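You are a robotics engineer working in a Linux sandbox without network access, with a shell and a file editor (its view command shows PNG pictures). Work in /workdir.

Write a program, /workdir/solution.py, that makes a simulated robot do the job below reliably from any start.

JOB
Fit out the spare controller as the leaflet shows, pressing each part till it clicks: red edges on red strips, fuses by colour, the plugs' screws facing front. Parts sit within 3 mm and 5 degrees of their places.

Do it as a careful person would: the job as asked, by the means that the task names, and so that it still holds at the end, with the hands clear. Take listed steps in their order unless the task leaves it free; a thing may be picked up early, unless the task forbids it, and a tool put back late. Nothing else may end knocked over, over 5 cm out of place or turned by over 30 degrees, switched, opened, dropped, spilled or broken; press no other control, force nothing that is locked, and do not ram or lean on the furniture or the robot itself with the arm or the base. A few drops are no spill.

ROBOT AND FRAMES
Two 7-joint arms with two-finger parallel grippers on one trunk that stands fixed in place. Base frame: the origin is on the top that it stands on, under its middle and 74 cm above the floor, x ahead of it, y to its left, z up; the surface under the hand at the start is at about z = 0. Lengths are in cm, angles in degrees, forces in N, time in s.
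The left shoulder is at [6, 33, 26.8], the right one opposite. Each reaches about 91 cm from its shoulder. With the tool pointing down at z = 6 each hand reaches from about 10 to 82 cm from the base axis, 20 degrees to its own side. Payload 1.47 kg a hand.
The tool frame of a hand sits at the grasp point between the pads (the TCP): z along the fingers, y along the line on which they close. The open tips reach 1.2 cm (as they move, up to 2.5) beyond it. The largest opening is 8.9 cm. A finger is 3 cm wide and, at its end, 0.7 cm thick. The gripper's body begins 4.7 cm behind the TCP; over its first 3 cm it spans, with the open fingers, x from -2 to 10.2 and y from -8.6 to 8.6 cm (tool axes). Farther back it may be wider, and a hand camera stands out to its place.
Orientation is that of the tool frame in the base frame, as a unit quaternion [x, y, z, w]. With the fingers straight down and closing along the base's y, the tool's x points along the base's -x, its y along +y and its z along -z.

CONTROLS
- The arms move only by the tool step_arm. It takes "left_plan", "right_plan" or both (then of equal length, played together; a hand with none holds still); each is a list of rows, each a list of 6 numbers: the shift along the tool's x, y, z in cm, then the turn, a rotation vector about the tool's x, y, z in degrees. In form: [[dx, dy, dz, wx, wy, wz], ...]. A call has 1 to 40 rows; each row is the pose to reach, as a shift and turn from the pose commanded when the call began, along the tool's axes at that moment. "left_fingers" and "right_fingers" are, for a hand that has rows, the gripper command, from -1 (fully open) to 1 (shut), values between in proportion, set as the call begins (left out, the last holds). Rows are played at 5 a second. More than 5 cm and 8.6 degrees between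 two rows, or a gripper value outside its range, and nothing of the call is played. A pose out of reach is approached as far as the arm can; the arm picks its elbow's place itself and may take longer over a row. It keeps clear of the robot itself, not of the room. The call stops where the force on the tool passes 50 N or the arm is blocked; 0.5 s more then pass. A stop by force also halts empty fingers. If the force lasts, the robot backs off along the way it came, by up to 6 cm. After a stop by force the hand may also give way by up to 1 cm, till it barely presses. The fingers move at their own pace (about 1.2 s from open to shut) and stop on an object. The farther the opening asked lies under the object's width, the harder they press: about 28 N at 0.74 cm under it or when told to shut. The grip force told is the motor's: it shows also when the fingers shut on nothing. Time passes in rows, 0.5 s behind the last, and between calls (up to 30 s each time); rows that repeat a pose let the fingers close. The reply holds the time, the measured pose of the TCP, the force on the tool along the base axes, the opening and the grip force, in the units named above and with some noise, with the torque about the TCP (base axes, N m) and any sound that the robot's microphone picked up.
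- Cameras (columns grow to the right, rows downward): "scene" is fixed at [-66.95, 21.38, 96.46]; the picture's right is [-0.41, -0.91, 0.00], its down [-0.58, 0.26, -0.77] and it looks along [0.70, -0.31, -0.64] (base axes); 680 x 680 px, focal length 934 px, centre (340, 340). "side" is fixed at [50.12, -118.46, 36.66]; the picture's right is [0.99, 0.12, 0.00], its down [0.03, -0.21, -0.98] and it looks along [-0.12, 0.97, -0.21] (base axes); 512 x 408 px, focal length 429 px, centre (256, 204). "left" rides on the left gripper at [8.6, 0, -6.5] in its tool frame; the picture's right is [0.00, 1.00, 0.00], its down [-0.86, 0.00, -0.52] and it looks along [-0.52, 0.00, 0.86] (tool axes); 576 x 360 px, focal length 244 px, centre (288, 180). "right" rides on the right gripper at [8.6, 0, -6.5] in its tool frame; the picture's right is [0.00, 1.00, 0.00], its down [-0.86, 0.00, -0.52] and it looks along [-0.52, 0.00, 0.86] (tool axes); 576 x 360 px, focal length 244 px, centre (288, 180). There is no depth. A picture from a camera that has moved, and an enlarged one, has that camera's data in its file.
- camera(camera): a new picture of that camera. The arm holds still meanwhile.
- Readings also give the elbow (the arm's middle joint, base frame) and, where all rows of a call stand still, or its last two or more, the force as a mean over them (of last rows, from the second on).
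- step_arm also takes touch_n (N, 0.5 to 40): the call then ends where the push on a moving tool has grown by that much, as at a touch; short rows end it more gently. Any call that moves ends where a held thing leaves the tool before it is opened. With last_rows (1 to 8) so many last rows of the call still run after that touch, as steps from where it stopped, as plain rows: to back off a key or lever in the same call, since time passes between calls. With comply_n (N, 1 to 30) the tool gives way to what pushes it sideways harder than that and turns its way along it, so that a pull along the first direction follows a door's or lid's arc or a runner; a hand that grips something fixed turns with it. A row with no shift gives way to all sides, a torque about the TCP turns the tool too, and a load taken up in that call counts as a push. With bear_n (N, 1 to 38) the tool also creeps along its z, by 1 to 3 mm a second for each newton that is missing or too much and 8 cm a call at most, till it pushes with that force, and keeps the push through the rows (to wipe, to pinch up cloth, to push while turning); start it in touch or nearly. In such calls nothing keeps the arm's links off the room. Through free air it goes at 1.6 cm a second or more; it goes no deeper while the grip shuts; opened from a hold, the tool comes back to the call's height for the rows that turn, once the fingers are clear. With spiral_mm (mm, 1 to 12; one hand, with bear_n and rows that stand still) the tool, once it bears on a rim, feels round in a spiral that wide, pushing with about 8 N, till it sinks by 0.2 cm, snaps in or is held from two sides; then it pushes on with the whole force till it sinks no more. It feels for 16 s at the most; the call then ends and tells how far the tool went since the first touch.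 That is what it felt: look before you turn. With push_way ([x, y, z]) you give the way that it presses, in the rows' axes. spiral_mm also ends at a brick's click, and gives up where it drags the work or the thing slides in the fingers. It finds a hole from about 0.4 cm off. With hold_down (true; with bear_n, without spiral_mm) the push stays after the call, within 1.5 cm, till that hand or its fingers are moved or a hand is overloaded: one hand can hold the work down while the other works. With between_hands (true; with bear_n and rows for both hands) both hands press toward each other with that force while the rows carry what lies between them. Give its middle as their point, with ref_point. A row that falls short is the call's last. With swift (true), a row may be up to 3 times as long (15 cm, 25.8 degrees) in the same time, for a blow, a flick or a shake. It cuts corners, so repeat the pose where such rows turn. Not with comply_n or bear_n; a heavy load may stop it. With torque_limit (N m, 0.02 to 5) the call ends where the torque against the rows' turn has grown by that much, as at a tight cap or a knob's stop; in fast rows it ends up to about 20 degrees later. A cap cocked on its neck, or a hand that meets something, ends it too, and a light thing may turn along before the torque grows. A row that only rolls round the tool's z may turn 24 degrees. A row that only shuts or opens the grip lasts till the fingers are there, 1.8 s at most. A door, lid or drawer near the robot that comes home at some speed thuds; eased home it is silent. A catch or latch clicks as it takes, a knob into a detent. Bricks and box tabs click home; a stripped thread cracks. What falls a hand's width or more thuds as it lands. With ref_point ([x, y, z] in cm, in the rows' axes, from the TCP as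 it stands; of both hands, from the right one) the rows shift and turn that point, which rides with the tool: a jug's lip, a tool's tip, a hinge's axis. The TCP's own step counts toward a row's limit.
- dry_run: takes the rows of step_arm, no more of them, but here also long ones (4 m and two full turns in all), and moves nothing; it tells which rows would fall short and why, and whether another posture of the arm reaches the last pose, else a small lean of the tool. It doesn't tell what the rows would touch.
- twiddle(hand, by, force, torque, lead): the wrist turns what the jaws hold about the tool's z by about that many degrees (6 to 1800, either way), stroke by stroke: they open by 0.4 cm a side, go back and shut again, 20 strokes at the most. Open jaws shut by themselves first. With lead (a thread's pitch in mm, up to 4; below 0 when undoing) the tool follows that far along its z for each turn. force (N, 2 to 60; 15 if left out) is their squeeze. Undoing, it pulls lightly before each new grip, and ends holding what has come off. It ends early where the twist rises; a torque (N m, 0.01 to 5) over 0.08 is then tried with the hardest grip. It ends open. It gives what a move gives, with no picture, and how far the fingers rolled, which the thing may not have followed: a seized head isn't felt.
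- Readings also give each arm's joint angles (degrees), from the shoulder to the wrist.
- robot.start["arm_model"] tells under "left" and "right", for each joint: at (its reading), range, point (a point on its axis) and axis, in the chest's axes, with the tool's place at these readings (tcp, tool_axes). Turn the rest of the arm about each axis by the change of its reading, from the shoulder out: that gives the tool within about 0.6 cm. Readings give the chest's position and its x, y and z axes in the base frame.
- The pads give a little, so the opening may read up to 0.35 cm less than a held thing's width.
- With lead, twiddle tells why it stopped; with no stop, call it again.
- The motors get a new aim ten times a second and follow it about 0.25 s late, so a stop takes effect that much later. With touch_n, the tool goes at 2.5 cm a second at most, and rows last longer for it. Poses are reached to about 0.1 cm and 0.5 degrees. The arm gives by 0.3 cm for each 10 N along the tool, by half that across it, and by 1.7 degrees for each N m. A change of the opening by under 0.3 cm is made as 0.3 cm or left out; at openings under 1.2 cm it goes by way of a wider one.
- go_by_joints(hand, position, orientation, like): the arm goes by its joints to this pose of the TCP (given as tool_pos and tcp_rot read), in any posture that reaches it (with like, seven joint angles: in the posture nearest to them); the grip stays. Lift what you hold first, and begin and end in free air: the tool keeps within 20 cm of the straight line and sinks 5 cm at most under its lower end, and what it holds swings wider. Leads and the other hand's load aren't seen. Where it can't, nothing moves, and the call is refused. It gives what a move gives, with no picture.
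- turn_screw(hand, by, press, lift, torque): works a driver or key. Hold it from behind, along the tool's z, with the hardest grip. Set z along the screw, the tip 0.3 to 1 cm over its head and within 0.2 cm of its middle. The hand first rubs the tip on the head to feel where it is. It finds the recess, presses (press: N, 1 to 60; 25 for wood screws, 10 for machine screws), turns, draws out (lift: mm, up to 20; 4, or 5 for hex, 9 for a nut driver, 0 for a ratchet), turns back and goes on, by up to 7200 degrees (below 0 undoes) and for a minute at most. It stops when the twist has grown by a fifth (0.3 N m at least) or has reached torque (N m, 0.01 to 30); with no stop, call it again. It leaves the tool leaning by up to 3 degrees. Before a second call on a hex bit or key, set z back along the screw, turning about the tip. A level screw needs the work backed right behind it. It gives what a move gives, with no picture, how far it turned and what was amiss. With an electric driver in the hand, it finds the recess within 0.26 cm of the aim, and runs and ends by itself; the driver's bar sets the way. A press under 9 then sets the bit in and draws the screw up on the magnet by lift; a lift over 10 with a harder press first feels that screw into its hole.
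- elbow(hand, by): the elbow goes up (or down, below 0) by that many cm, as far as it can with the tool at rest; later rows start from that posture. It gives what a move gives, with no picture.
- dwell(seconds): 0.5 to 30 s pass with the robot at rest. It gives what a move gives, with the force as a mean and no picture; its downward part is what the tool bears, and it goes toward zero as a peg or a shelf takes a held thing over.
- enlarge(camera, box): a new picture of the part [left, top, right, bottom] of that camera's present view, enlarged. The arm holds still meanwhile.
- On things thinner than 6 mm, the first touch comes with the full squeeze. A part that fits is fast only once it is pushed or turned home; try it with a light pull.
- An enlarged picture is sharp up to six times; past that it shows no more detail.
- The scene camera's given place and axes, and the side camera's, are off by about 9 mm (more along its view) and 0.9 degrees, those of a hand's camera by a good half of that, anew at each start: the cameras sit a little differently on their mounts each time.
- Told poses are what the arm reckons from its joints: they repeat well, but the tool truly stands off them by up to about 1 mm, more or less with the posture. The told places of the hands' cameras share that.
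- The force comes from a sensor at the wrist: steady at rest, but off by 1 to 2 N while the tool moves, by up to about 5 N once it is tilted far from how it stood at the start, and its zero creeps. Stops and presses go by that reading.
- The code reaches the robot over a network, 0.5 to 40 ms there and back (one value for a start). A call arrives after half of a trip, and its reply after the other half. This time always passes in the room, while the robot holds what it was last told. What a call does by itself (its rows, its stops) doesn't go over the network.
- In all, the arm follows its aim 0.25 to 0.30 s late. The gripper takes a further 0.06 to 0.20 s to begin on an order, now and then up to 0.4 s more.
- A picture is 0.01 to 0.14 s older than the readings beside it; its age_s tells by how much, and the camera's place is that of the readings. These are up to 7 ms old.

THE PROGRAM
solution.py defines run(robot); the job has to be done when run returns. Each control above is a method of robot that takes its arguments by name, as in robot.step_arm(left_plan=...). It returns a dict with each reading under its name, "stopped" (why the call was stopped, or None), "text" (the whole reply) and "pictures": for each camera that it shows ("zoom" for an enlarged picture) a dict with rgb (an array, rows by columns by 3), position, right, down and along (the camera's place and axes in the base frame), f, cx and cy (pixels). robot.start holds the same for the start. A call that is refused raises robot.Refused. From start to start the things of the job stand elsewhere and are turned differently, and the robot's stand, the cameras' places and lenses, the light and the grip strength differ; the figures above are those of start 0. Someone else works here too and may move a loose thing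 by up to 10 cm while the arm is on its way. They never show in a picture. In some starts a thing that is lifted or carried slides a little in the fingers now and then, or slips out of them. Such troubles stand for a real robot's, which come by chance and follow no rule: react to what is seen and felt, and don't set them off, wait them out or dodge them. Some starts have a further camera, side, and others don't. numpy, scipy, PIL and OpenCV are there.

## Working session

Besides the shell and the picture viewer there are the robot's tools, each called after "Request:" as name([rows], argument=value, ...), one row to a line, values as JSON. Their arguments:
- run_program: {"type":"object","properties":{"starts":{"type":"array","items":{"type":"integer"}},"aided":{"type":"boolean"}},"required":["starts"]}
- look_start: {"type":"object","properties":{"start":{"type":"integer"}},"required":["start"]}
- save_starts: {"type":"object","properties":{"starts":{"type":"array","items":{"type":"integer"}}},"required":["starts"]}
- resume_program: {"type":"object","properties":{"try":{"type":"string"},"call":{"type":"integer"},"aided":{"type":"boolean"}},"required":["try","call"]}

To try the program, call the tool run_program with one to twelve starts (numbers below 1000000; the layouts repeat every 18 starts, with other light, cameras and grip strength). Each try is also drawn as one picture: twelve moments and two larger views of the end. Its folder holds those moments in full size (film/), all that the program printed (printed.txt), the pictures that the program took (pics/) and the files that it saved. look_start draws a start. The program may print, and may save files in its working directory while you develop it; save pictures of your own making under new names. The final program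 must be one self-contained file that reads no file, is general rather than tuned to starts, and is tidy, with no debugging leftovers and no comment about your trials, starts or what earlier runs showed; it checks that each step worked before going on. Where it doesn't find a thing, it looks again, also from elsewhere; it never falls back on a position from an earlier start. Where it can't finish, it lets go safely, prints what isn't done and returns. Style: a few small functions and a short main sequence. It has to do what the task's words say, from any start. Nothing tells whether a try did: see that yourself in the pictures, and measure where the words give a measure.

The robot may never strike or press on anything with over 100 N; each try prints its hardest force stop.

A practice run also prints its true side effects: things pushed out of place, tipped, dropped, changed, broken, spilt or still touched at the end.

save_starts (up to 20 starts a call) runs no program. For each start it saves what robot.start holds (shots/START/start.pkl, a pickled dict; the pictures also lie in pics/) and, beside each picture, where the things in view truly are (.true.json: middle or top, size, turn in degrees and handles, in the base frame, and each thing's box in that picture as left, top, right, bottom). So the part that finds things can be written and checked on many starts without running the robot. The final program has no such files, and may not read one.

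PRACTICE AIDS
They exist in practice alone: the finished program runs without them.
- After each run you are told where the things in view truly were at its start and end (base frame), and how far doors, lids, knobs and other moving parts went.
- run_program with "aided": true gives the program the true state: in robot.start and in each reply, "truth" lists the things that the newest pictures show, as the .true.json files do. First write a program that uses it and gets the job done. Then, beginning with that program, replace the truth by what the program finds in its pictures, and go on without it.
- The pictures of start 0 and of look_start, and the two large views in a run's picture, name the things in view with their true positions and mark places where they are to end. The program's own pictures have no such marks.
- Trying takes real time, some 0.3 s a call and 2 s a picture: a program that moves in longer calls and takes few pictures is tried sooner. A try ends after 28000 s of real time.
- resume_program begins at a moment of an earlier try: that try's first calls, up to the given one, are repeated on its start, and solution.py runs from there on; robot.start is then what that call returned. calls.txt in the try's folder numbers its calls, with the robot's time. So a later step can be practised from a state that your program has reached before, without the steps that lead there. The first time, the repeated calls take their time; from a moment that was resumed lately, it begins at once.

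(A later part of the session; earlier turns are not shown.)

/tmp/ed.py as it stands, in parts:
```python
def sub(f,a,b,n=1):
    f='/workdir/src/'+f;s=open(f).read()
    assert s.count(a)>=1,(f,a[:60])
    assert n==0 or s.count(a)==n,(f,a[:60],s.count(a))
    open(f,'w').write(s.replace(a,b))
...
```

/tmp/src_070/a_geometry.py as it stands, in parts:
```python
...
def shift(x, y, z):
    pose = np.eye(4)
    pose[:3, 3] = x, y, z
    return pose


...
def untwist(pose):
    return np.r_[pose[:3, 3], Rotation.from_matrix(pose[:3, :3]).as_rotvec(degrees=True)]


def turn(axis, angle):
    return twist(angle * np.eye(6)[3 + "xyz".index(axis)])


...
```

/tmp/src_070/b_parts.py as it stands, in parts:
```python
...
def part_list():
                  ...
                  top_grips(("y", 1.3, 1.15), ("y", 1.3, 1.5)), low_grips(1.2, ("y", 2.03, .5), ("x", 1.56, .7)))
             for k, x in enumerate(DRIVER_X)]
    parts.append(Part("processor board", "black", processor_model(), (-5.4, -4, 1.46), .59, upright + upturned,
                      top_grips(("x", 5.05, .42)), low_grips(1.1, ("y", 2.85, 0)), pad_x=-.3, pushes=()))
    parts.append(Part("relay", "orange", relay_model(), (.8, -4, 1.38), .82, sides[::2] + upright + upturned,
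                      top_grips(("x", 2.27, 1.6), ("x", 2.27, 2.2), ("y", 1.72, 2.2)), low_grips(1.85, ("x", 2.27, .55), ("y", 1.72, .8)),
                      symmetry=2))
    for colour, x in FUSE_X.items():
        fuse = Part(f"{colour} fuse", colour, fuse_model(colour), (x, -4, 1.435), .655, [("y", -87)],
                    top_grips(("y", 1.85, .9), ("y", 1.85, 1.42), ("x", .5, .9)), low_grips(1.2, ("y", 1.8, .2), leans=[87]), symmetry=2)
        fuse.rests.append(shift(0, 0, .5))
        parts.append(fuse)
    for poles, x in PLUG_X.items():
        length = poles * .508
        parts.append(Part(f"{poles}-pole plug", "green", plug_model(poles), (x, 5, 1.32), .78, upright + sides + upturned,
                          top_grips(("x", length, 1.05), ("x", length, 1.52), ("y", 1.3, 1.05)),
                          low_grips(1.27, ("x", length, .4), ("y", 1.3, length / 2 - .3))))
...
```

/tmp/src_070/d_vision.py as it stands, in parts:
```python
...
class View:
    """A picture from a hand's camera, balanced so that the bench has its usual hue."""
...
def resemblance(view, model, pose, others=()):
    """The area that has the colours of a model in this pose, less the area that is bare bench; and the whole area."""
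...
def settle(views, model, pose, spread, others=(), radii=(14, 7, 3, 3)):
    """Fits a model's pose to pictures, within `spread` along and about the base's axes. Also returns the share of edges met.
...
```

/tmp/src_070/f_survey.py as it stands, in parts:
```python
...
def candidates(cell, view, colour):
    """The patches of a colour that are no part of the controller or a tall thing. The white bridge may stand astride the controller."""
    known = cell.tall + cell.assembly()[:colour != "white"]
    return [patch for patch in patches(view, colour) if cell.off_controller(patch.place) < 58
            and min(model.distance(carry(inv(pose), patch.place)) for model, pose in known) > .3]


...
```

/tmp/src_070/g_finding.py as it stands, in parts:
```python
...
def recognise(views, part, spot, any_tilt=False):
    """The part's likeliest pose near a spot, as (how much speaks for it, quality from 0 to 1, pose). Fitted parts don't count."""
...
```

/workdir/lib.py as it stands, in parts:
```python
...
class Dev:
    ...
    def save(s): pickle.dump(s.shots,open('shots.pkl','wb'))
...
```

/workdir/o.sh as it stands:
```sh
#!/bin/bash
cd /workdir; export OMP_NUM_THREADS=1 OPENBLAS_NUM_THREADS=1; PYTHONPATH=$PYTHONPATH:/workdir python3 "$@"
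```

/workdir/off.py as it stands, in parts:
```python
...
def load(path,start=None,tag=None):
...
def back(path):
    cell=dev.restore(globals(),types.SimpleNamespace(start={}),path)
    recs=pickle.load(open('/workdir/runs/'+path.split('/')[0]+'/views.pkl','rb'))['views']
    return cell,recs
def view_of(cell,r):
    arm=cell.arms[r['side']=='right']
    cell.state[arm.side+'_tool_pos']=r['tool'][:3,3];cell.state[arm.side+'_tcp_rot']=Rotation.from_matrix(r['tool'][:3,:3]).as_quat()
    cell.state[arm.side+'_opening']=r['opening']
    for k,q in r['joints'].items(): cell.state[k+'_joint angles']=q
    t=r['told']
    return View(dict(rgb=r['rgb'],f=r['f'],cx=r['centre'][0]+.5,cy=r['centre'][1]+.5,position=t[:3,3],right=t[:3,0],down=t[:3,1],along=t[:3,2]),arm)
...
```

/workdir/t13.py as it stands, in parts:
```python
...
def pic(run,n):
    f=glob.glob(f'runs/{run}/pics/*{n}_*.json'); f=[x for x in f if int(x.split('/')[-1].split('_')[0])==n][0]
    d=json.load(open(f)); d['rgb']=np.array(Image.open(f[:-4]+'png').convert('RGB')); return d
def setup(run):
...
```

View /workdir/v/fan111.png

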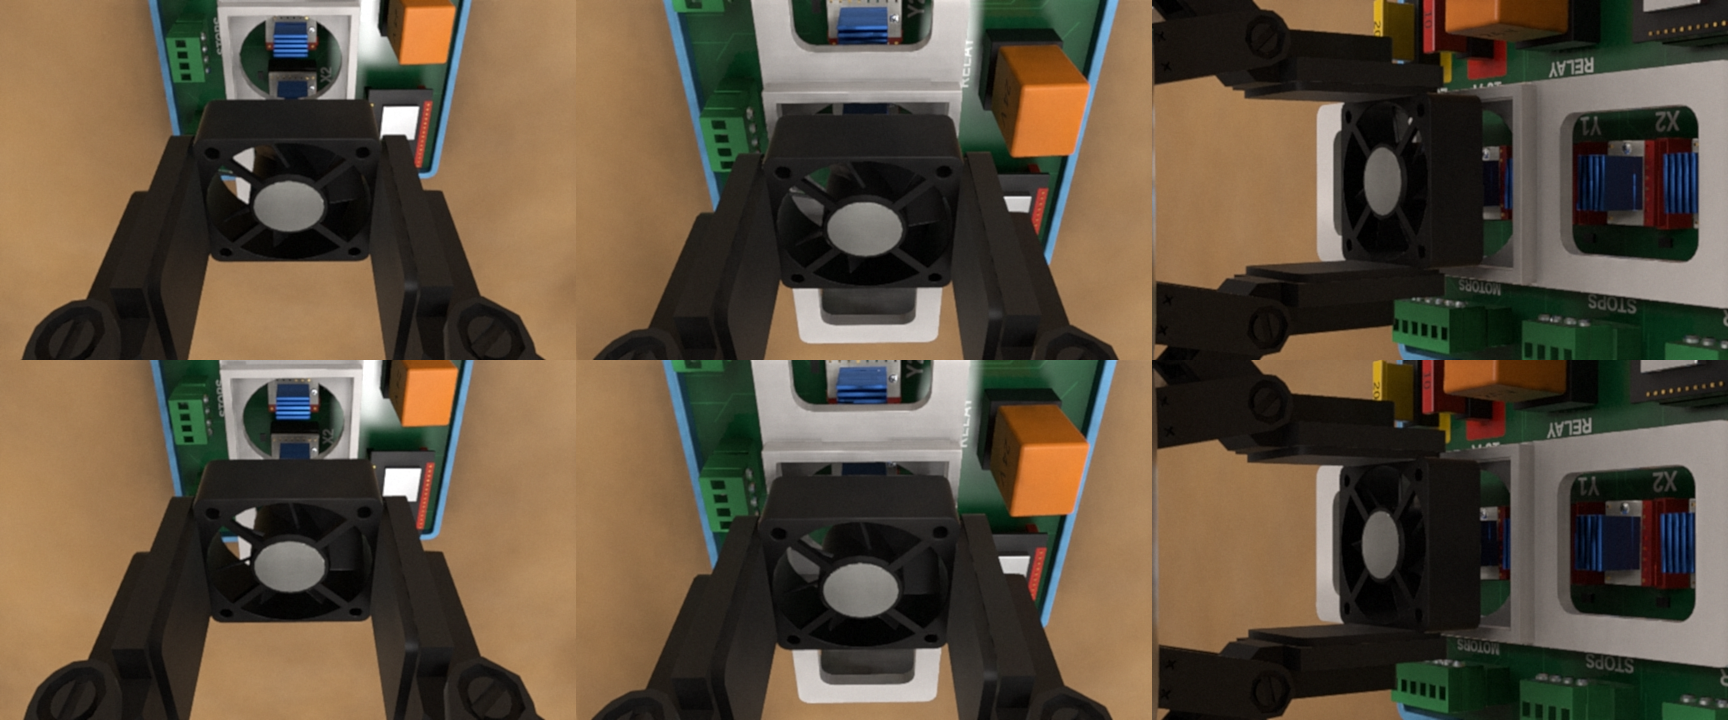

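Request:
run_program(starts=[112,113,114,115,116,117])

```text
start 112: the program ran to its end; ended at 2044 s after 1151 calls; force stops 0; side effects: none; picture: runs/071_start112/film.png
truly, at the start (base frame, cm): stepper driver middle [46.0, -17.2, 0.7], turned -6.0 degrees; stepper driver middle [22.1, -28.4, 0.7], turned 136.0 degrees; stepper driver middle [34.7, -4.1, 0.7], turned -78.0 degrees; stepper driver middle [6.7, -20.4, 0.7], turned 134.0 degrees; processor board middle [40.7, -9.8, 0.7], turned 159.0 degrees; relay middle [14.0, 0.4, 0.9], turned -118.0 degrees; red fuse middle [50.4, -48.2, 0.2], turned -42.0 degrees; yellow fuse middle [47.2, -26.3, 0.2], turned 135.0 degrees; small terminal plug middle [45.1, -24.8, 1.1], turned -60.0 degrees; medium terminal plug middle [40.0, -29.4, 0.7], turned 29.0 degrees; large terminal plug middle [51.5, -22.9, 0.7], turned 54.0 degrees; fan bridge middle [38.8, -40.8, 2.2], turned -65.0 degrees; fan middle [66.2, -28.0, 0.8], turned 65.0 degrees; controller leaflet middle [49.0, 3.0, 13.3], turned -43.0 degrees; fuse holder middle [53.0, -38.2, 0.6], turned -45.0 degrees; belt idler middle [61.9, -56.2, 0.6], turned -45.0 degrees
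truly, at the end (base frame, cm): stepper driver middle [33.9, -20.7, 2.7], turned -45.0 degrees; stepper driver middle [27.9, -14.8, 2.6], turned -45.0 degrees; stepper driver middle [31.9, -18.7, 2.6], turned -46.0 degrees; stepper driver middle [25.9, -12.8, 2.6], turned -45.0 degrees; stepper driver middle [29.9, -16.8, 2.7], turned -45.0 degrees; processor board middle [22.7, -16.3, 2.2], turned -45.0 degrees; relay middle [27.1, -20.8, 3.1], turned -46.0 degrees; red fuse middle [29.8, -23.4, 2.4], turned 135.0 degrees; yellow fuse middle [31.8, -25.4, 2.4], turned 135.0 degrees; small terminal plug middle [28.9, -9.8, 2.4], turned -45.0 degrees; medium terminal plug middle [32.3, -13.2, 2.4], turned -45.0 degrees; large terminal plug middle [36.4, -17.3, 2.4], turned -45.0 degrees; fan bridge middle [29.9, -16.7, 3.4], turned -45.0 degrees; fan middle [29.9, -16.7, 5.8], turned 135.0 degrees
6-pole plug: the hands find no way to pass the 6-pole plug

start 113: the program ran to its end; ended at 1872 s after 1078 calls; force stops 0; side effects: none; picture: runs/071_start113/film.png
truly, at the start (base frame, cm): stepper driver middle [30.3, 8.8, 0.7], turned 111.0 degrees; stepper driver middle [30.4, 1.4, 0.7], turned -35.0 degrees; stepper driver middle [24.7, 25.7, 0.7], turned 80.0 degrees; stepper driver middle [46.5, 18.0, 0.7], turned -19.0 degrees; stepper driver middle [27.3, 19.7, 0.7], turned 171.0 degrees; processor board middle [39.5, 28.7, 0.7], turned -144.0 degrees; relay middle [32.4, 13.9, 0.9], turned -31.0 degrees; red fuse middle [29.7, -46.1, 1.4], turned -79.0 degrees; yellow fuse middle [28.9, -42.2, 1.4], turned -79.0 degrees; small terminal plug middle [17.5, -28.4, 1.1], turned -98.0 degrees; medium terminal plug middle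 [17.2, -14.3, 1.1], turned -73.0 degrees; large terminal plug middle [32.9, -27.9, 1.1], turned -99.0 degrees; fan bridge middle [52.3, -42.4, 2.2], turned 133.0 degrees; fan middle [36.7, -51.2, 0.8], turned 121.0 degrees; controller leaflet middle [53.6, -9.3, 13.3], turned -90.0 degrees; fuse holder middle [29.3, -44.1, 0.6], turned -79.0 degrees
truly, at the end (base frame, cm): stepper driver middle [29.3, -10.2, 2.6], turned -90.0 degrees; stepper driver middle [29.3, -7.4, 2.6], turned -90.0 degrees; stepper driver middle [29.3, -15.8, 2.6], turned -90.0 degrees; stepper driver middle [29.3, -18.6, 2.6], turned -90.0 degrees; stepper driver middle [29.3, -13.0, 2.6], turned -90.0 degrees; processor board middle [24.5, -7.6, 2.1], turned -91.0 degrees; relay middle [24.5, -13.8, 3.1], turned 91.0 degrees; red fuse middle [24.5, -17.6, 2.4], turned -90.0 degrees; yellow fuse middle [24.5, -20.4, 2.4], turned 90.0 degrees; small terminal plug middle [33.5, -7.4, 2.4], turned -90.0 degrees; medium terminal plug middle [33.5, -12.2, 2.4], turned -90.0 degrees; large terminal plug middle [33.5, -18.0, 2.4], turned -90.0 degrees; fan bridge middle [29.3, -13.0, 3.4], turned -90.0 degrees; fan middle [29.3, -13.0, 5.8], turned 180.0 degrees; whale rib middle [19.5, 46.7, 5.1], turned 0.0 degrees; fuse holder middle [29.3, -44.1, 0.6], turned -79.0 degrees
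stepper driver 3: the stepper driver 3 is no longer where it was
red fuse: the hand finds no way to the seat of the red fuse

start 114: the program ran to its end; ended at 2342 s after 1329 calls; force stops 0; side effects: none; picture: runs/071_start114/film.png
truly, at the start (base frame, cm): stepper driver middle [18.6, -13.4, 0.7], turned -145.0 degrees; stepper driver middle [3.9, 15.9, 0.7], turned -121.0 degrees; stepper driver middle [16.8, -0.9, 0.7], turned -7.0 degrees; stepper driver middle [34.8, -31.4, 0.7], turned 175.0 degrees; stepper driver middle [50.4, -15.4, 0.7], turned -155.0 degrees; processor board middle [6.0, 6.4, 0.7], turned -153.0 degrees; relay middle [24.7, 18.3, 0.9], turned -135.0 degrees; red fuse middle [46.8, -48.2, 1.4], turned -75.0 degrees; yellow fuse middle [47.2, -30.1, 0.2], turned -19.0 degrees; small terminal plug middle [50.5, -28.2, 1.1], turned -72.0 degrees; medium terminal plug middle [44.3, -25.1, 1.1], turned -10.0 degrees; large terminal plug middle [42.8, -34.8, 1.1], turned -55.0 degrees; fan bridge middle [67.6, -16.9, 2.2], turned -131.0 degrees; fan middle [63.0, -38.7, 0.8], turned 84.0 degrees; controller leaflet middle [51.2, 4.7, 13.3], turned -42.0 degrees; fuse holder middle [46.2, -46.3, 0.6], turned -75.0 degrees
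truly, at the end (base frame, cm): stepper driver middle [33.9, -20.7, 2.7], turned -45.0 degrees; stepper driver middle [31.9, -18.7, 2.7], turned -45.0 degrees; stepper driver middle [29.9, -16.8, 2.6], turned -45.0 degrees; stepper driver middle [25.9, -12.8, 2.6], turned -45.0 degrees; stepper driver middle [27.9, -14.8, 2.6], turned -45.0 degrees; processor board middle [22.7, -16.3, 2.2], turned -45.0 degrees; relay middle [27.0, -20.7, 3.1], turned -44.0 degrees; red fuse middle [29.8, -23.4, 2.4], turned -45.0 degrees; yellow fuse middle [31.8, -25.4, 2.4], turned 135.0 degrees; small terminal plug middle [28.9, -9.8, 2.4], turned -45.0 degrees; medium terminal plug middle [32.3, -13.2, 2.4], turned -46.0 degrees; large terminal plug middle [36.4, -17.3, 2.4], turned -45.0 degrees; fan bridge middle [29.9, -16.7, 3.4], turned 135.0 degrees; fan middle [29.9, -16.7, 5.8], turned 135.0 degrees
stepper driver 3: the stepper driver 3 slipped out of the fingers
stepper driver 5: the fingers met something beside the stepper driver 5
stepper driver 5: the fingers met something beside the stepper driver 5
stepper driver 5: the fingers met something beside the stepper driver 5
stepper driver 5: the fingers met something beside the stepper driver 5

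start 115: the program ran to its end; ended at 1913 s after 1090 calls; force stops 0; side effects: none; picture: runs/071_start115/film.png
truly, at the start (base frame, cm): stepper driver middle [21.7, 25.0, 0.7], turned 123.0 degrees; stepper driver middle [26.7, -2.5, 0.7], turned 117.0 degrees; stepper driver middle [8.3, 21.6, 0.7], turned -66.0 degrees; stepper driver middle [8.5, 8.9, 0.7], turned 144.0 degrees; stepper driver middle [28.3, -22.0, 0.7], turned -167.0 degrees; processor board middle [24.9, 29.7, 0.7], turned 178.0 degrees; relay middle [31.6, 10.5, 0.9], turned -124.0 degrees; red fuse middle [19.8, -39.8, 0.2], turned -82.0 degrees; yellow fuse middle [20.7, -32.1, 1.4], turned -113.0 degrees; small terminal plug middle [27.8, -12.3, 1.1], turned -105.0 degrees; medium terminal plug middle [21.9, -19.3, 0.7], turned 62.0 degrees; large terminal plug middle [13.4, -18.2, 1.1], turned -73.0 degrees; fan bridge middle [42.4, -35.3, 2.2], turned 174.0 degrees; fan middle [30.8, -47.0, 0.8], turned -136.0 degrees; controller leaflet middle [49.0, -2.8, 13.3], turned -92.0 degrees; fuse holder middle [19.9, -33.9, 0.6], turned -113.0 degrees
truly, at the end (base frame, cm): stepper driver middle [19.3, -8.6, 2.6], turned -90.0 degrees; stepper driver middle [19.3, -0.2, 2.6], turned -90.0 degrees; stepper driver middle [19.3, -5.8, 2.6], turned -90.0 degrees; stepper driver middle [19.3, -3.0, 2.6], turned -90.0 degrees; stepper driver middle [19.3, 2.6, 2.6], turned -90.0 degrees; processor board middle [14.5, 2.4, 2.1], turned -91.0 degrees; relay middle [14.5, -3.8, 3.0], turned 91.0 degrees; red fuse middle [14.5, -7.6, 2.4], turned 90.0 degrees; yellow fuse middle [14.5, -10.4, 2.4], turned -90.0 degrees; small terminal plug middle [23.5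, 2.6, 2.4], turned -90.0 degrees; medium terminal plug middle [23.5, -2.2, 2.4], turned -90.0 degrees; large terminal plug middle [23.5, -8.0, 2.4], turned -89.0 degrees; fan bridge middle [19.3, -3.0, 3.4], turned -90.0 degrees; fan middle [19.3, -3.0, 5.8], turned 0.0 degrees; fuse holder middle [19.9, -33.9, 0.6], turned -113.0 degrees; controller leaflet middle [49.0, -2.8, 13.3], turned -92.0 degrees

start 116: the program ran to its end; ended at 2892 s after 2029 calls; force stops 0; side effects: none; picture: runs/071_start116/film.png
truly, at the start (base frame, cm): stepper driver middle [31.0, 14.4, 0.7], turned -90.0 degrees; stepper driver middle [31.7, 5.8, 0.7], turned -146.0 degrees; stepper driver middle [41.3, -7.4, 0.7], turned -157.0 degrees; stepper driver middle [42.2, 16.6, 0.7], turned -115.0 degrees; stepper driver middle [42.9, 28.6, 0.7], turned -49.0 degrees; processor board middle [38.5, 4.7, 0.7], turned 4.0 degrees; relay middle [34.2, 21.1, 0.9], turned -105.0 degrees; red fuse middle [18.8, -49.4, 0.2], turned 16.0 degrees; yellow fuse middle [42.1, -31.8, 0.2], turned 78.0 degrees; small terminal plug middle [34.5, -28.9, 1.1], turned -101.0 degrees; medium terminal plug middle [39.4, -25.4, 1.1], turned -116.0 degrees; large terminal plug middle [42.2, -14.8, 0.7], turned -107.0 degrees; fan bridge middle [28.1, -18.0, 2.2], turned 174.0 degrees; fan middle [14.3, -24.1, 0.8], turned 20.0 degrees; controller leaflet middle [57.4, -13.0, 13.3], turned -90.0 degrees; fuse holder middle [30.5, -44.5, 0.6], turned -90.0 degrees
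truly, at the end (base frame, cm): stepper driver middle [29.3, -15.8, 2.6], turned -90.0 degrees; stepper driver middle [29.3, -7.4, 2.6], turned -90.0 degrees; stepper driver middle [29.3, -10.2, 2.6], turned -90.0 degrees; stepper driver middle [29.3, -13.0, 2.6], turned -90.0 degrees; stepper driver middle [29.3, -18.6, 2.6], turned -91.0 degrees; processor board middle [24.5, -7.6, 2.1], turned -90.0 degrees; relay middle [24.5, -13.8, 3.0], turned -90.0 degrees; red fuse middle [24.5, -17.6, 2.4], turned -90.0 degrees; yellow fuse middle [24.5, -20.4, 2.4], turned 91.0 degrees; small terminal plug middle [33.5, -7.4, 2.4], turned -91.0 degrees; medium terminal plug middle [33.5, -12.2, 2.4], turned -91.0 degrees; large terminal plug middle [33.5, -18.0, 2.4], turned -90.0 degrees; fan bridge middle [29.3, -13.0, 3.4], turned -90.0 degrees; fan middle [29.3, -13.0, 5.8], turned 0.0 degrees; whale rib middle [19.5, 46.7, 5.1], turned 0.0 degrees; fuse holder middle [30.5, -44.5, 0.6], turned -90.0 degrees
stepper driver 3: the stepper driver 3 slipped out of the fingers
relay: the relay slipped out of the fingers
yellow fuse: the yellow fuse slipped out of the fingers
yellow fuse: the yellow fuse is nowhere to be found
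yellow fuse: the yellow fuse is nowhere to be found
yellow fuse: the yellow fuse is nowhere to be found
yellow fuse: the yellow fuse is nowhere to be found
yellow fuse: the yellow fuse is nowhere to be found
yellow fuse: the yellow fuse is nowhere to be found
yellow fuse: the yellow fuse is nowhere to be found
6-pole plug: the 6-pole plug slipped out of the fingers
6-pole plug: the 6-pole plug slipped out of the fingers

start 117: the program ran to its end; ended at 1849 s after 1062 calls; force stops 0; side effects: none; picture: runs/071_start117/film.png
truly, at the start (base frame, cm): stepper driver middle [24.0, 27.7, 0.7], turned 140.0 degrees; stepper driver middle [19.8, -8.4, 0.7], turned 150.0 degrees; stepper driver middle [32.6, 3.3, 0.7], turned 109.0 degrees; stepper driver middle [37.4, 5.8, 0.7], turned -81.0 degrees; stepper driver middle [16.2, 3.5, 0.7], turned -169.0 degrees; processor board middle [41.0, 12.5, 0.7], turned 17.0 degrees; relay middle [41.2, 0.3, 0.9], turned -106.0 degrees; red fuse middle [43.3, -57.9, 0.2], turned -128.0 degrees; yellow fuse middle [23.6, -32.0, 1.4], turned -116.0 degrees; small terminal plug middle [32.6, -37.6, 1.1], turned -94.0 degrees; medium terminal plug middle [18.8, -16.9, 1.1], turned -77.0 degrees; large terminal plug middle [38.8, -25.7, 0.7], turned -121.0 degrees; fan bridge middle [39.8, -40.4, 2.2], turned 99.0 degrees; fan middle [14.7, -41.2, 0.8], turned -33.0 degrees; controller leaflet middle [58.0, -19.0, 13.3], turned -97.0 degrees; fuse holder middle [22.8, -33.8, 0.6], turned -116.0 degrees
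truly, at the end (base frame, cm): stepper driver middle [29.3, -18.6, 2.6], turned -90.0 degrees; stepper driver middle [29.3, -10.2, 2.6], turned -90.0 degrees; stepper driver middle [29.3, -13.0, 2.6], turned -90.0 degrees; stepper driver middle [29.3, -7.4, 2.6], turned -91.0 degrees; stepper driver middle [29.3, -15.8, 2.6], turned -90.0 degrees; processor board middle [24.5, -7.6, 2.1], turned -91.0 degrees; relay middle [24.5, -13.8, 3.0], turned -90.0 degrees; red fuse middle [24.5, -17.6, 2.4], turned 90.0 degrees; yellow fuse middle [24.5, -20.4, 2.4], turned -90.0 degrees; small terminal plug middle [33.5, -7.4, 2.4], turned -89.0 degrees; medium terminal plug middle [33.5, -12.2, 2.4], turned -90.0 degrees; large terminal plug middle [33.5, -18.0, 2.4], turned -91.0 degrees; fan bridge middle [29.3, -13.0, 3.4], turned 90.0 degrees; fan middle [29.3, -13.0, 5.8], turned 0.0 degrees; fuse holder middle [22.7, -33.8, 0.6], turned -116.0 degrees; whale rib middle [19.5, 46.7, 5.1], turned 0.0 degrees
```

```bash
cd /workdir && md5sum solution.py runs/07[01]_start*/solution.py | awk '{print $1}' | sort | uniq -c; ls runs/071_start116/film; python3 - <<'E'
import json,glob,numpy as np
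from PIL import Image
fs=sorted(glob.glob('runs/071_start116/pics/*.json'),key=lambda f:int(f.split('/')[-1].split('_')[0]))
sel=[]
for f in fs:
    d=json.load(open(f)); n=int(f.split('/')[-1].split('_')[0])
    p=np.array(d['position']);a=np.array(d['along']);r=np.array(d['right']);dn=np.array(d['down'])
    ray=a+r*(288-d['cx'])/d['f']+dn*(180-d['cy'])/d['f']
    g=p+ray*(1.5-p[2])/ray[2]
    if 780<n<1850 and d['f']>1100: sel.append(n); print(n,'f %.0f'%d['f'],g[:2].round(0),end=' | ')
E
```

```text
     13 4ecbf62261c29d67a2cc55b51aea8b8f
00_0s.png
01_62s.png
02_138s.png
03_223s.png
04_368s.png
05_604s.png
06_942s.png
07_1178s.png
08_1448s.png
09_1791s.png
10_2365s.png
11_2892s.png
824 f 1461 [ 23. -16.] | 827 f 1461 [ 23. -16.] | 837 f 1461 [ 23. -16.] | 847 f 1461 [ 42. -32.] | 849 f 1461 [ 42. -32.] | 898 f 1461 [ 46. -19.] | 900 f 1461 [ 46. -19.] | 995 f 1461 [ 46. -19.] | 997 f 1461 [ 46. -19.] | 1092 f 1461 [ 46. -18.] | 1094 f 1461 [ 46. -19.] | 1191 f 1461 [ 46. -19.] | 1193 f 1461 [ 46. -19.] | 1290 f 1461 [ 46. -19.] | 1292 f 1461 [ 46. -19.] | 1327 f 1461 [21.  6.] | 1329 f 1461 [21.  6.] | 1426 f 1461 [21.  7.] | 1428 f 1461 [21.  7.] | 1524 f 1461 [21.  7.] | 1526 f 1461 [21.  6.] | 1624 f 1461 [21.  6.] | 1626 f 1461 [21.  6.] | 1670 f 1461 [ 25. -22.] | 1673 f 1461 [ 25. -22.] | 1687 f 1461 [ 25. -22.] | 1696 f 1461 [ 43. -15.] | 1698 f 1461 [ 43. -15.] | 1703 f 1461 [ 39. -25.] | 1705 f 1461 [ 39. -25.] | 1709 f 1461 [ 34. -28.] | 1711 f 1461 [ 34. -29.] | 1730 f 1461 [35. -8.] | 1733 f 1461 [35. -8.] | 1744 f 1461 [35. -8.] | 1753 f 1362 [ 43. -15.] | 1755 f 1370 [ 43. -15.] | 1759 f 1362 [ 39. -25.] | 1761 f 1362 [ 39. -25.] | 1780 f 1461 [ 35. -13.] | 1783 f 1461 [ 35. -13.] | 1798 f 1461 [ 35. -13.] | 1807 f 1169 [ 43. -15.] | 1809 f 1169 [ 43.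 -15.] | 1831 f 1169 [41. -8.] | 1833 f 1169 [41. -8.] | 
```

View /workdir/runs/071_start116/film.png

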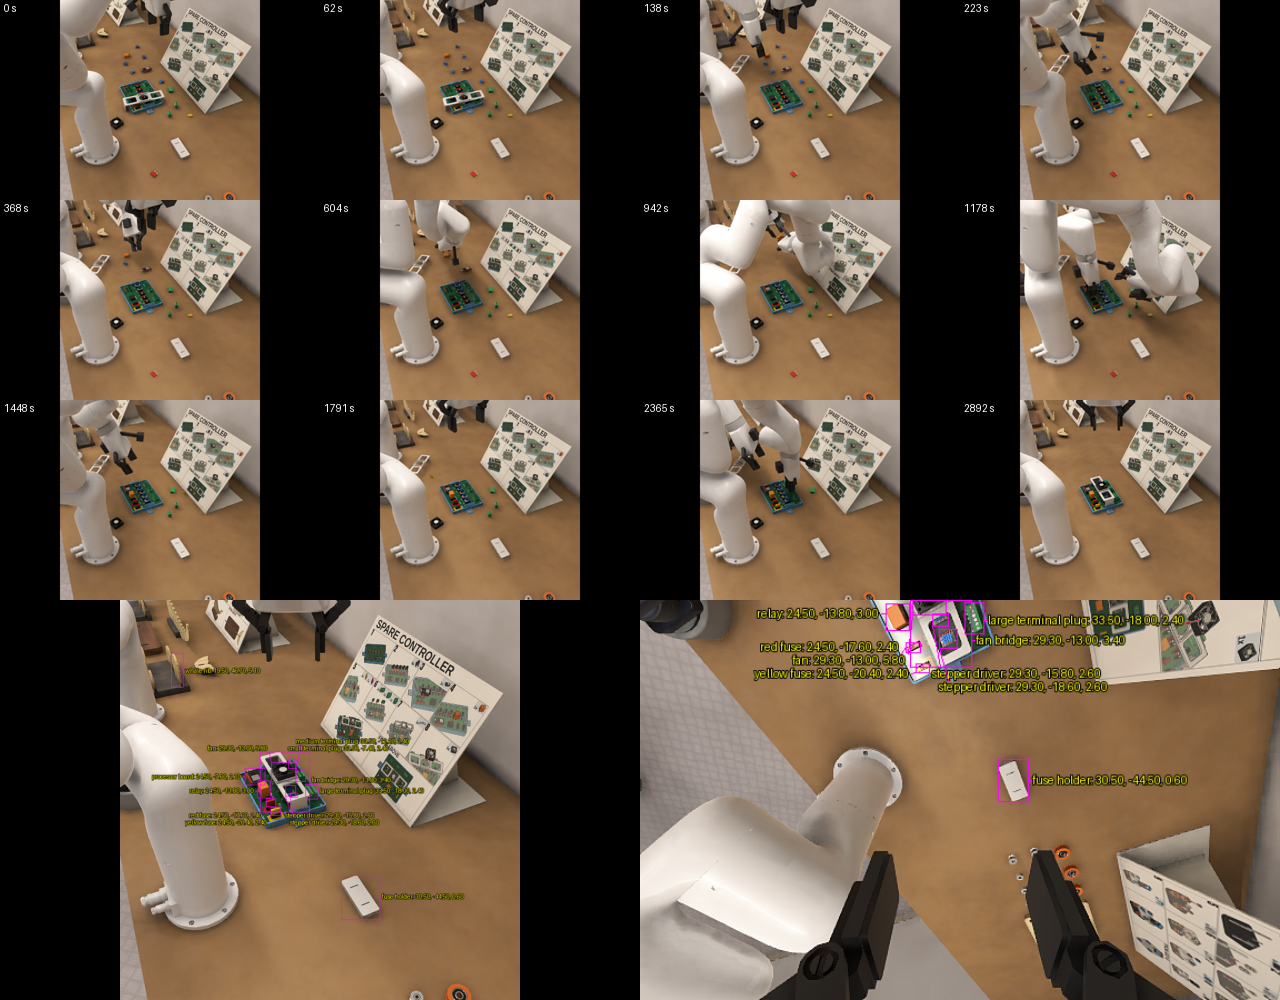

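```bash
cd /workdir && cat > t17.py <<'E'
from t13 import *
run='071_start116';cell=setup(run);cell.board=shift(28.5,-13,0)@turn('z',-90)
fuse=cell.parts[8];ims=[]
for ns,at in (((846,847,849),(42,-32)),((897,898,900),(46,-19)),((1289,1290,1292),(46,-19)),((1326,1327,1329),(21,6)),((1623,1624,1626),(21,6))):
    P=[pic(run,n) for n in ns]
    for arm in cell.arms:
        ov,*V=[View(p,arm) for p in P]
        near=[p for p in candidates(cell,ov,'yellow') if norm(p.place[:2]-at)<3]
        if not near: print(ns,arm.side,'no patch');continue
        spot=near[0].place
        dev.P=lambda *a:None
        e,q,pose=recognise(V,fuse,spot)
        print(ns,arm.side,'q %.2f'%q,untwist(pose).round(1),[np.round(resemblance(v,fuse.model,pose),2) for v in V],'share %.2f'%settle(V,fuse.model,pose,[.3,.3,.3,2,2,8])[1], 'rgb',np.median(V[0].rgb[170:190,278:298].reshape(-1,3),0),np.median(V[0].rgb[:40].reshape(-1,3),0))
    ims.append(np.vstack([cv2.resize(v.rgb[30:330,138:438],(340,340)) for v in V]))
Image.fromarray(np.hstack(ims)).save('v/fuse116.png')
E
./o.sh t17.py;  grep -h "^inspect.* yellow fuse quality" runs/0[56]*/dbg.txt | awk '{print $(NF-2)}' | sort -n | tr '\n' ' '
```

```text
runs/071_start116/pics/011_left.json [0.921 0.901 0.891]
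runs/071_start116/pics/005_right.json [0.893 0.902 0.94 ]
(846, 847, 849) left q 0.51 [ 42.1 -30.5   0.2  58.  -71.6  61.9] [array([2.28, 2.95]), array([-0.23,  2.72])] share 0.51 rgb [212. 166.  38.] [144. 108.  73.]
(846, 847, 849) right q 0.50 [ 42.1 -30.5   0.2  58.  -71.6  61.9] [array([2.46, 2.95]), array([-0.29,  2.72])] share 0.51 rgb [212. 166.  38.] [144. 108.  73.]
(897, 898, 900) left q 0.27 [  46.2  -18.9    0.4    3.2   -0.8 -178.5] [array([0.44, 1.09]), array([0.08, 1.68])] share 0.53 rgb [148. 112.  25.] [109.  85.  59.]
(897, 898, 900) right no patch
(1289, 1290, 1292) left q 0.43 [  46.2  -19.2    0.5    3.9   -1.  -177.8] [array([0.33, 1.09]), array([0.58, 1.46])] share 0.43 rgb [104.  81.  28.] [102.  81.  56.]
(1289, 1290, 1292) right q 0.42 [ 46.2 -19.2   0.5  -0.7  -2.6   2.2] [array([0.33, 1.09]), array([0.66, 1.45])] share 0.43 rgb [104.  81.  28.] [102.  81.  56.]
(1326, 1327, 1329) left no patch
(1326, 1327, 1329) right no patch
(1623, 1624, 1626) left q 0.14 [21.   6.2  0.5 -0.  -1.2 31. ] [array([0.47, 1.03]), array([-0.16,  2.27])] share 0.44 rgb [130.  97.  23.] [127.  93.  61.]
(1623, 1624, 1626) right q 0.21 [21.   6.2  0.5 -0.1 -1.2 31. ] [array([0.53, 1.04]), array([-0.06,  2.27])] share 0.45 rgb [130.  97.  23.] [127.  93.  61.]
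0.00 0.00 0.16 0.57 0.62 0.62 0.63 0.64 0.64 0.68 0.68 0.69 0.70 0.70 0.70 0.71 0.71 0.71 0.71 0.72 0.72 0.72 0.72 0.72 0.72 0.73 0.73 0.73 0.73 0.73 0.73 0.73 0.74 0.74 0.74 0.74 0.74 0.74 0.75 0.75 0.75 0.75 0.75 0.75 0.75 0.75 0.76 0.76 0.76 0.76 0.76 0.77 0.77 0.77 0.77 0.77 0.78 0.78 0.78 0.78 0.78 0.78 0.78 0.78 0.79 0.79 0.79 0.79 0.79 0.79 0.79 0.80 0.80 0.80 0.81 0.81 0.81 0.81 0.81 0.81 0.82 0.82 0.82 0.83 0.83 0.84 0.85 0.85 
```

View /workdir/v/fuse116.png

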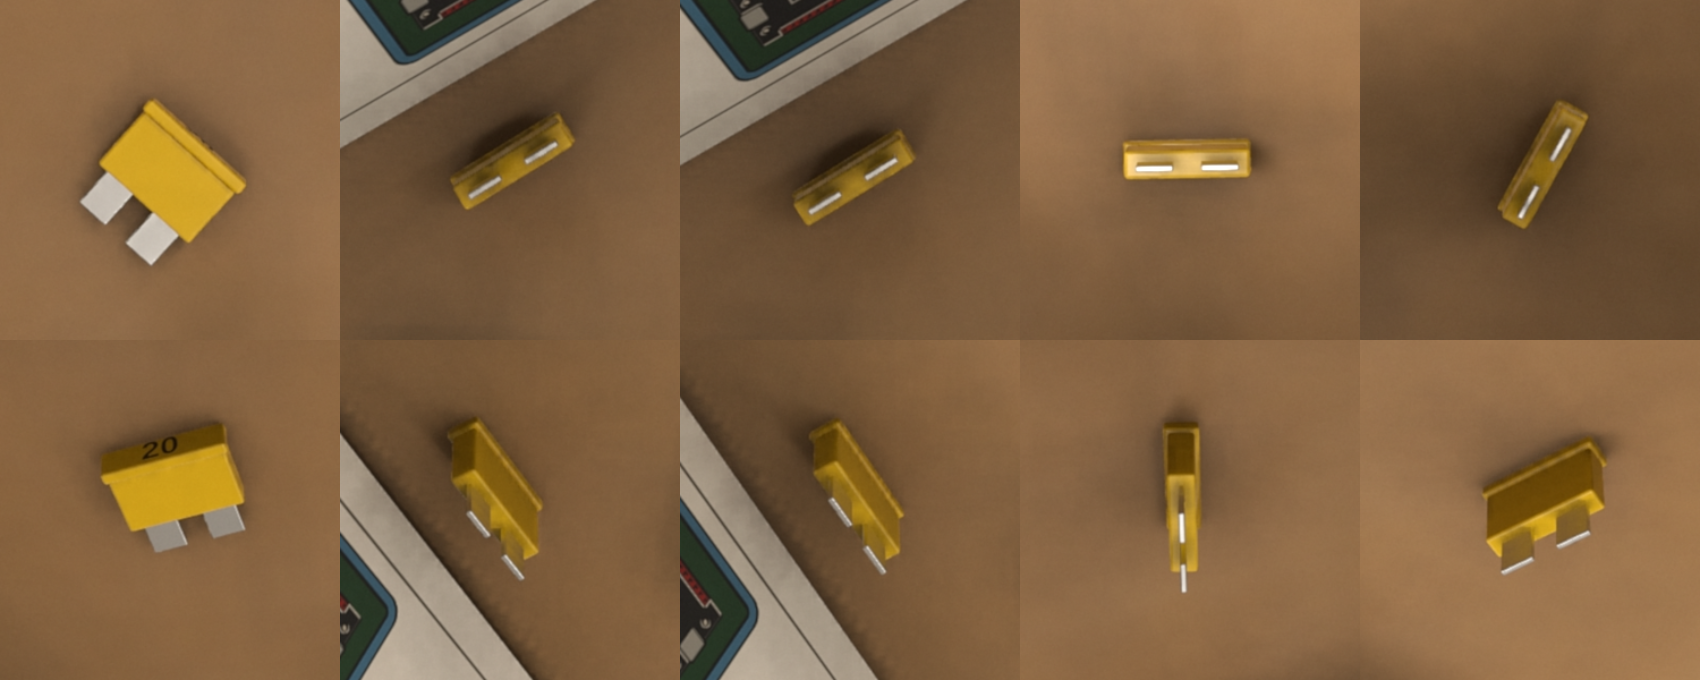

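```bash
cd /workdir && python3 - <<'E'
import sys;sys.path.insert(0,'/workdir')
from ed import *
sub('b_parts.py','.655, [("y", -87)],','.655, [("y", -87)] + upturned,')
E
./o.sh t17.py
cat > t18.py <<'E'
from off import *
from multiprocessing import Pool
dev.P=lambda *a:None
def job(run):
    cell,recs=back(run+'/ck13'); out=[]
    names={p.name:p for p in cell.parts}
    groups=[]
    for r in recs:
        if r['tag']=='part':
            if r['second']==0: groups.append([r])
            else: groups[-1].append(r)
    for gr in groups:
        part=names[gr[0]['part']]
        if 'fuse' not in part.name: continue
        for p,f in zip(cell.parts,gr[0]['fitted']): p.fitted=f
        V=[view_of(cell,r) for r in gr]; rests=part.rests; res=[]
        for rs in ([rests[0],rests[2]],[rests[1]]):
            part.rests=rs; res.append(recognise(V,part,gr[0]['spot']))
        part.rests=rests
        out.append((run,part.name,len(V),res[0][2][2,2],res[0][0],res[0][1],res[1][0],res[1][1]))
    return out
if __name__=='__main__':
    runs=[r.split('/')[1] for r in sorted(glob.glob('runs/06[3-6]_start*/ck13.pkl'))]
    with Pool(2) as p: R=sum(p.map(job,runs),[])
    print(len(R))
    for r in sorted(R,key=lambda r:-r[6]/(r[4]+1e-3))[:14]: print('%s %s views %d up %.1f | usual ev %.2f q %.2f | upturned ev %.2f q %.2f'%r)
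E
timeout 540 ./o.sh t18.py
```

```text
runs/071_start116/pics/011_left.json [0.921 0.901 0.891]
runs/071_start116/pics/005_right.json [0.893 0.902 0.94 ]
(846, 847, 849) left q 0.51 [ 42.1 -30.5   0.2  58.  -71.6  61.9] [array([2.28, 2.95]), array([-0.23,  2.72])] share 0.51 rgb [212. 166.  38.] [144. 108.  73.]
(846, 847, 849) right q 0.50 [ 42.1 -30.5   0.2  58.  -71.6  61.9] [array([2.46, 2.95]), array([-0.29,  2.72])] share 0.51 rgb [212. 166.  38.] [144. 108.  73.]
(897, 898, 900) left q 0.27 [  46.2  -18.9    0.4    3.2   -0.8 -178.5] [array([0.44, 1.09]), array([0.08, 1.68])] share 0.53 rgb [148. 112.  25.] [109.  85.  59.]
(897, 898, 900) right no patch
(1289, 1290, 1292) left q 0.43 [  46.2  -19.2    0.5    3.9   -1.  -177.8] [array([0.33, 1.09]), array([0.58, 1.46])] share 0.43 rgb [104.  81.  28.] [102.  81.  56.]
(1289, 1290, 1292) right q 0.42 [ 46.2 -19.2   0.5  -0.7  -2.6   2.2] [array([0.33, 1.09]), array([0.66, 1.45])] share 0.43 rgb [104.  81.  28.] [102.  81.  56.]
(1326, 1327, 1329) left no patch
(1326, 1327, 1329) right no patch
(1623, 1624, 1626) left q 0.22 [ 20.7   6.3   1.9 172.9  48.9  -1.2] [array([0.5 , 0.92]), array([-0.16,  2.12])] share 0.61 rgb [130.  97.  23.] [127.  93.  61.]
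(1623, 1624, 1626) right q 0.28 [ 20.7   6.3   1.9 172.9  48.9  -1.2] [array([0.56, 0.92]), array([-0.15,  2.12])] share 0.62 rgb [130.  97.  23.] [127.  93.  61.]
79
066_start96 yellow fuse views 2 up 0.0 | usual ev 0.91 q 0.68 | upturned ev 0.11 q 0.28
066_start95 yellow fuse views 2 up 1.0 | usual ev 0.83 q 0.78 | upturned ev 0.06 q 0.27
063_start72 yellow fuse views 2 up 1.0 | usual ev 0.88 q 0.75 | upturned ev 0.06 q 0.24
064_start78 yellow fuse views 2 up 0.0 | usual ev 1.67 q 0.76 | upturned ev 0.12 q 0.36
065_start93 red fuse views 2 up 1.0 | usual ev 1.24 q 0.77 | upturned ev 0.08 q 0.27
063_start75 red fuse views 2 up 1.0 | usual ev 0.98 q 0.69 | upturned ev 0.06 q 0.24
063_start72 red fuse views 2 up 1.0 | usual ev 1.11 q 0.79 | upturned ev 0.06 q 0.27
064_start85 yellow fuse views 2 up 1.0 | usual ev 1.29 q 0.74 | upturned ev 0.07 q 0.26
064_start78 yellow fuse views 2 up 0.0 | usual ev 1.19 q 0.77 | upturned ev 0.06 q 0.17
065_start91 red fuse views 2 up 0.0 | usual ev 3.33 q 0.91 | upturned ev 0.17 q 0.30
065_start89 yellow fuse views 2 up 0.0 | usual ev 2.02 q 0.75 | upturned ev 0.10 q 0.35
065_start88 yellow fuse views 2 up 1.0 | usual ev 0.90 q 0.75 | upturned ev 0.05 q 0.18
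065_start90 red fuse views 2 up 1.0 | usual ev 1.20 q 0.78 | upturned ev 0.06 q 0.25
064_start81 yellow fuse views 2 up 1.0 | usual ev 0.94 q 0.79 | upturned ev 0.04 q 0.25
```

```bash
cd /workdir; md5sum solution.py /tmp/final_070.py; wc solution.py; ls; diff -r src /tmp/src_070 | head -20
```

```text
4ecbf62261c29d67a2cc55b51aea8b8f  solution.py
4ecbf62261c29d67a2cc55b51aea8b8f  /tmp/final_070.py
 1753 11904 92749 solution.py
__pycache__
ba.py
brief.sh
build.py
cal005.npy
cal005b.npy
calchk.py
ck.py
dev.py
drops.py
ed.py
eng.py
exp
grasp_stats.py
kin.py
lib.py
mfit.py
mfit2.py
mfit3.py
mont.py
o.sh
off.py
ortho.py
pf.py
pics
plan.py
rec.py
rec2.py
runs
shots
show.sh
solution.py
src
start0
summ.py
summ2.py
t.py
t1.py
t10.py
t11.py
t12.py
t13.py
t14.py
t15.py
t16.py
t17.py
t18.py
t2.py
t3.py
t4.py
t5.py
t6.py
t7.py
t8.py
t9.py
truths.py
v
why.py
diff -r src/b_parts.py /tmp/src_070/b_parts.py
60c60
<         fuse = Part(f"{colour} fuse", colour, fuse_model(colour), (x, -4, 1.435), .655, [("y", -87)] + upturned,
---
>         fuse = Part(f"{colour} fuse", colour, fuse_model(colour), (x, -4, 1.435), .655, [("y", -87)],
```

```bash
cd /workdir; cp /tmp/src_070/*.py src/; python3 -m py_compile solution.py && echo compiled; grep -n "^import\|^from" solution.py; echo ---; grep -n -i "open(\|np.load\|imread\|pickle\|imwrite\|\.save(\|truth\|debug\|TODO\|trial\|start [0-9]" solution.py; echo ---; grep -n "print(" solution.py; echo ---; tail -60 solution.py
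```

```text
compiled
5:from one hand to the other to bring it upright. Lengths are in cm, angles in degrees, and poses are
8:import collections
9:import functools
10:import itertools
12:import cv2
13:import numpy as np
14:from numpy.linalg import inv, norm
15:from scipy import ndimage
16:from scipy.optimize import least_squares
17:from scipy.spatial.transform import Rotation
---
---
1728:            print(f"{part.name}: {trouble}")
1741:            print(f"While leaving: {trouble}")
1752:        print(f"Stopped: {trouble}. Not fitted:", ", ".join(part.name for part in cell.parts if not part.fitted))
---
    """Gets the hands out of a step that failed, and sets down what they hold."""
    for arm in sorted(cell.arms, key=lambda arm: arm.part is not None):
        if not arm.part:
            arm.fingers(min(arm.opening + 1, FULL_OPENING))
        if arm.pose[2, 3] < LIFT + 3 and tilt(arm.pose) < 50:
            arm.rise()
        elif not arm.part and arm.other.part and norm((arm.pose - arm.other.pose)[:3, 3]) < 12:
            arm.move(arm.target @ shift(0, 0, -5))
        if arm.part:
            put_down(arm)


def uncover(cell, bridge):
    """Moves the fan bridge away if it stands astride the controller or right beside it."""
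    pose, cluttered = locate(cell, bridge)
    gap = CONTROLLER.hull.distance(carry(inv(cell.board) @ pose, bridge.model.skin(1)) * [1, 1, 0]).min()
    if gap < 1 and not relocate(cell, bridge, pose, cluttered):
        raise Trouble("no hand can get at the fan bridge")


def install(cell, part):
    fit_part(pick(cell, part))


def persist(step, cell, part):
    """Does a step with a part; starts it over after a mishap."""
    for cell.setbacks in range(15):
        try:
            if cell.setbacks:
                clear_hands(cell)
            else:
                take_reference(cell)
            return step(cell, part)
        except (Trouble, cell.robot.Refused) as trouble:
            print(f"{part.name}: {trouble}")
    raise Trouble(f"the {part.name} could not be handled")


def leave(cell):
    """Sets down what the hands still hold, and takes them clear of the work."""
    for cell.setbacks in range(4):
        try:
            clear_hands(cell)
            for arm in cell.arms:
                arm.park()
            return
        except Trouble as trouble:
            print(f"While leaving: {trouble}")


def run(robot):
    cell = Cell(robot)
    try:
        survey(cell)
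        persist(uncover, cell, next(part for part in cell.parts if part.name == "fan bridge"))
        for part in cell.parts:
            persist(install, cell, part)
    except Trouble as trouble:
        print(f"Stopped: {trouble}. Not fitted:", ", ".join(part.name for part in cell.parts if not part.fitted))
    leave(cell)
```

```bash
cd /workdir; ls -t runs | head -16; for d in $(ls -t runs | head -12); do echo "== $d"; ls runs/$d | head -20 | tr '\n' ' '; echo; done
```

```text
071_start116
071_start114
071_start112
071_start113
071_start115
071_start117
070_start108
070_start111
070_start103
070_start107
070_start110
070_start109
069_start103
069_start105
069_start106
069_start104
== 071_start116
calls.txt film film.png pics printed.txt solution.py 
== 071_start114
calls.txt film film.png pics printed.txt solution.py 
== 071_start112
calls.txt film film.png pics printed.txt solution.py 
== 071_start113
calls.txt film film.png pics printed.txt solution.py 
== 071_start115
calls.txt film film.png pics printed.txt solution.py 
== 071_start117
calls.txt film film.png pics printed.txt solution.py 
== 070_start108
calls.txt film film.png pics printed.txt solution.py 
== 070_start111
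calls.txt film film.png pics printed.txt solution.py 
== 070_start103
calls.txt film film.png pics printed.txt solution.py 
== 070_start107
calls.txt film film.png pics printed.txt solution.py 
== 070_start110
calls.txt film film.png pics printed.txt solution.py 
== 070_start109
calls.txt film film.png pics printed.txt solution.py 
```

```bash
cd /workdir; for d in runs/070_* runs/071_*; do echo "== $d  $(md5sum < $d/solution.py | cut -c1-8)"; cut -c1-160 $d/printed.txt; done
```

```text
== runs/070_start103  4ecbf622
stepper driver 4: the stepper driver 4 slipped out of the fingers
relay: the relay slipped out of the fingers
fan: the fan slipped out of the fingers
== runs/070_start107  4ecbf622
processor board: the processor board is caught
processor board: the processor board is caught
== runs/070_start108  4ecbf622
processor board: the processor board slipped out of the fingers
red fuse: the red fuse slipped out of the fingers
fan bridge: the fan bridge is no longer where it was
== runs/070_start109  4ecbf622
== runs/070_start110  4ecbf622
stepper driver 3: the stepper driver 3 is no longer where it was
red fuse: the other hand missed the red fuse
== runs/070_start111  4ecbf622
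relay: the relay slipped out of the fingers
yellow fuse: the yellow fuse is no longer where it was
yellow fuse: the yellow fuse slipped out of the fingers
yellow fuse: the fingers missed the yellow fuse
fan: the fan isn't where it should be in the fingers
== runs/071_start112  4ecbf622
6-pole plug: the hands find no way to pass the 6-pole plug
== runs/071_start113  4ecbf622
stepper driver 3: the stepper driver 3 is no longer where it was
red fuse: the hand finds no way to the seat of the red fuse
== runs/071_start114  4ecbf622
stepper driver 3: the stepper driver 3 slipped out of the fingers
stepper driver 5: the fingers met something beside the stepper driver 5
stepper driver 5: the fingers met something beside the stepper driver 5
stepper driver 5: the fingers met something beside the stepper driver 5
stepper driver 5: the fingers met something beside the stepper driver 5
== runs/071_start115  4ecbf622
== runs/071_start116  4ecbf622
stepper driver 3: the stepper driver 3 slipped out of the fingers
relay: the relay slipped out of the fingers
yellow fuse: the yellow fuse slipped out of the fingers
yellow fuse: the yellow fuse is nowhere to be found
yellow fuse: the yellow fuse is nowhere to be found
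yellow fuse: the yellow fuse is nowhere to be found
yellow fuse: the yellow fuse is nowhere to be found
yellow fuse: the yellow fuse is nowhere to be found
yellow fuse: the yellow fuse is nowhere to be found
yellow fuse: the yellow fuse is nowhere to be found
6-pole plug: the 6-pole plug slipped out of the fingers
6-pole plug: the 6-pole plug slipped out of the fingers
== runs/071_start117  4ecbf622
```

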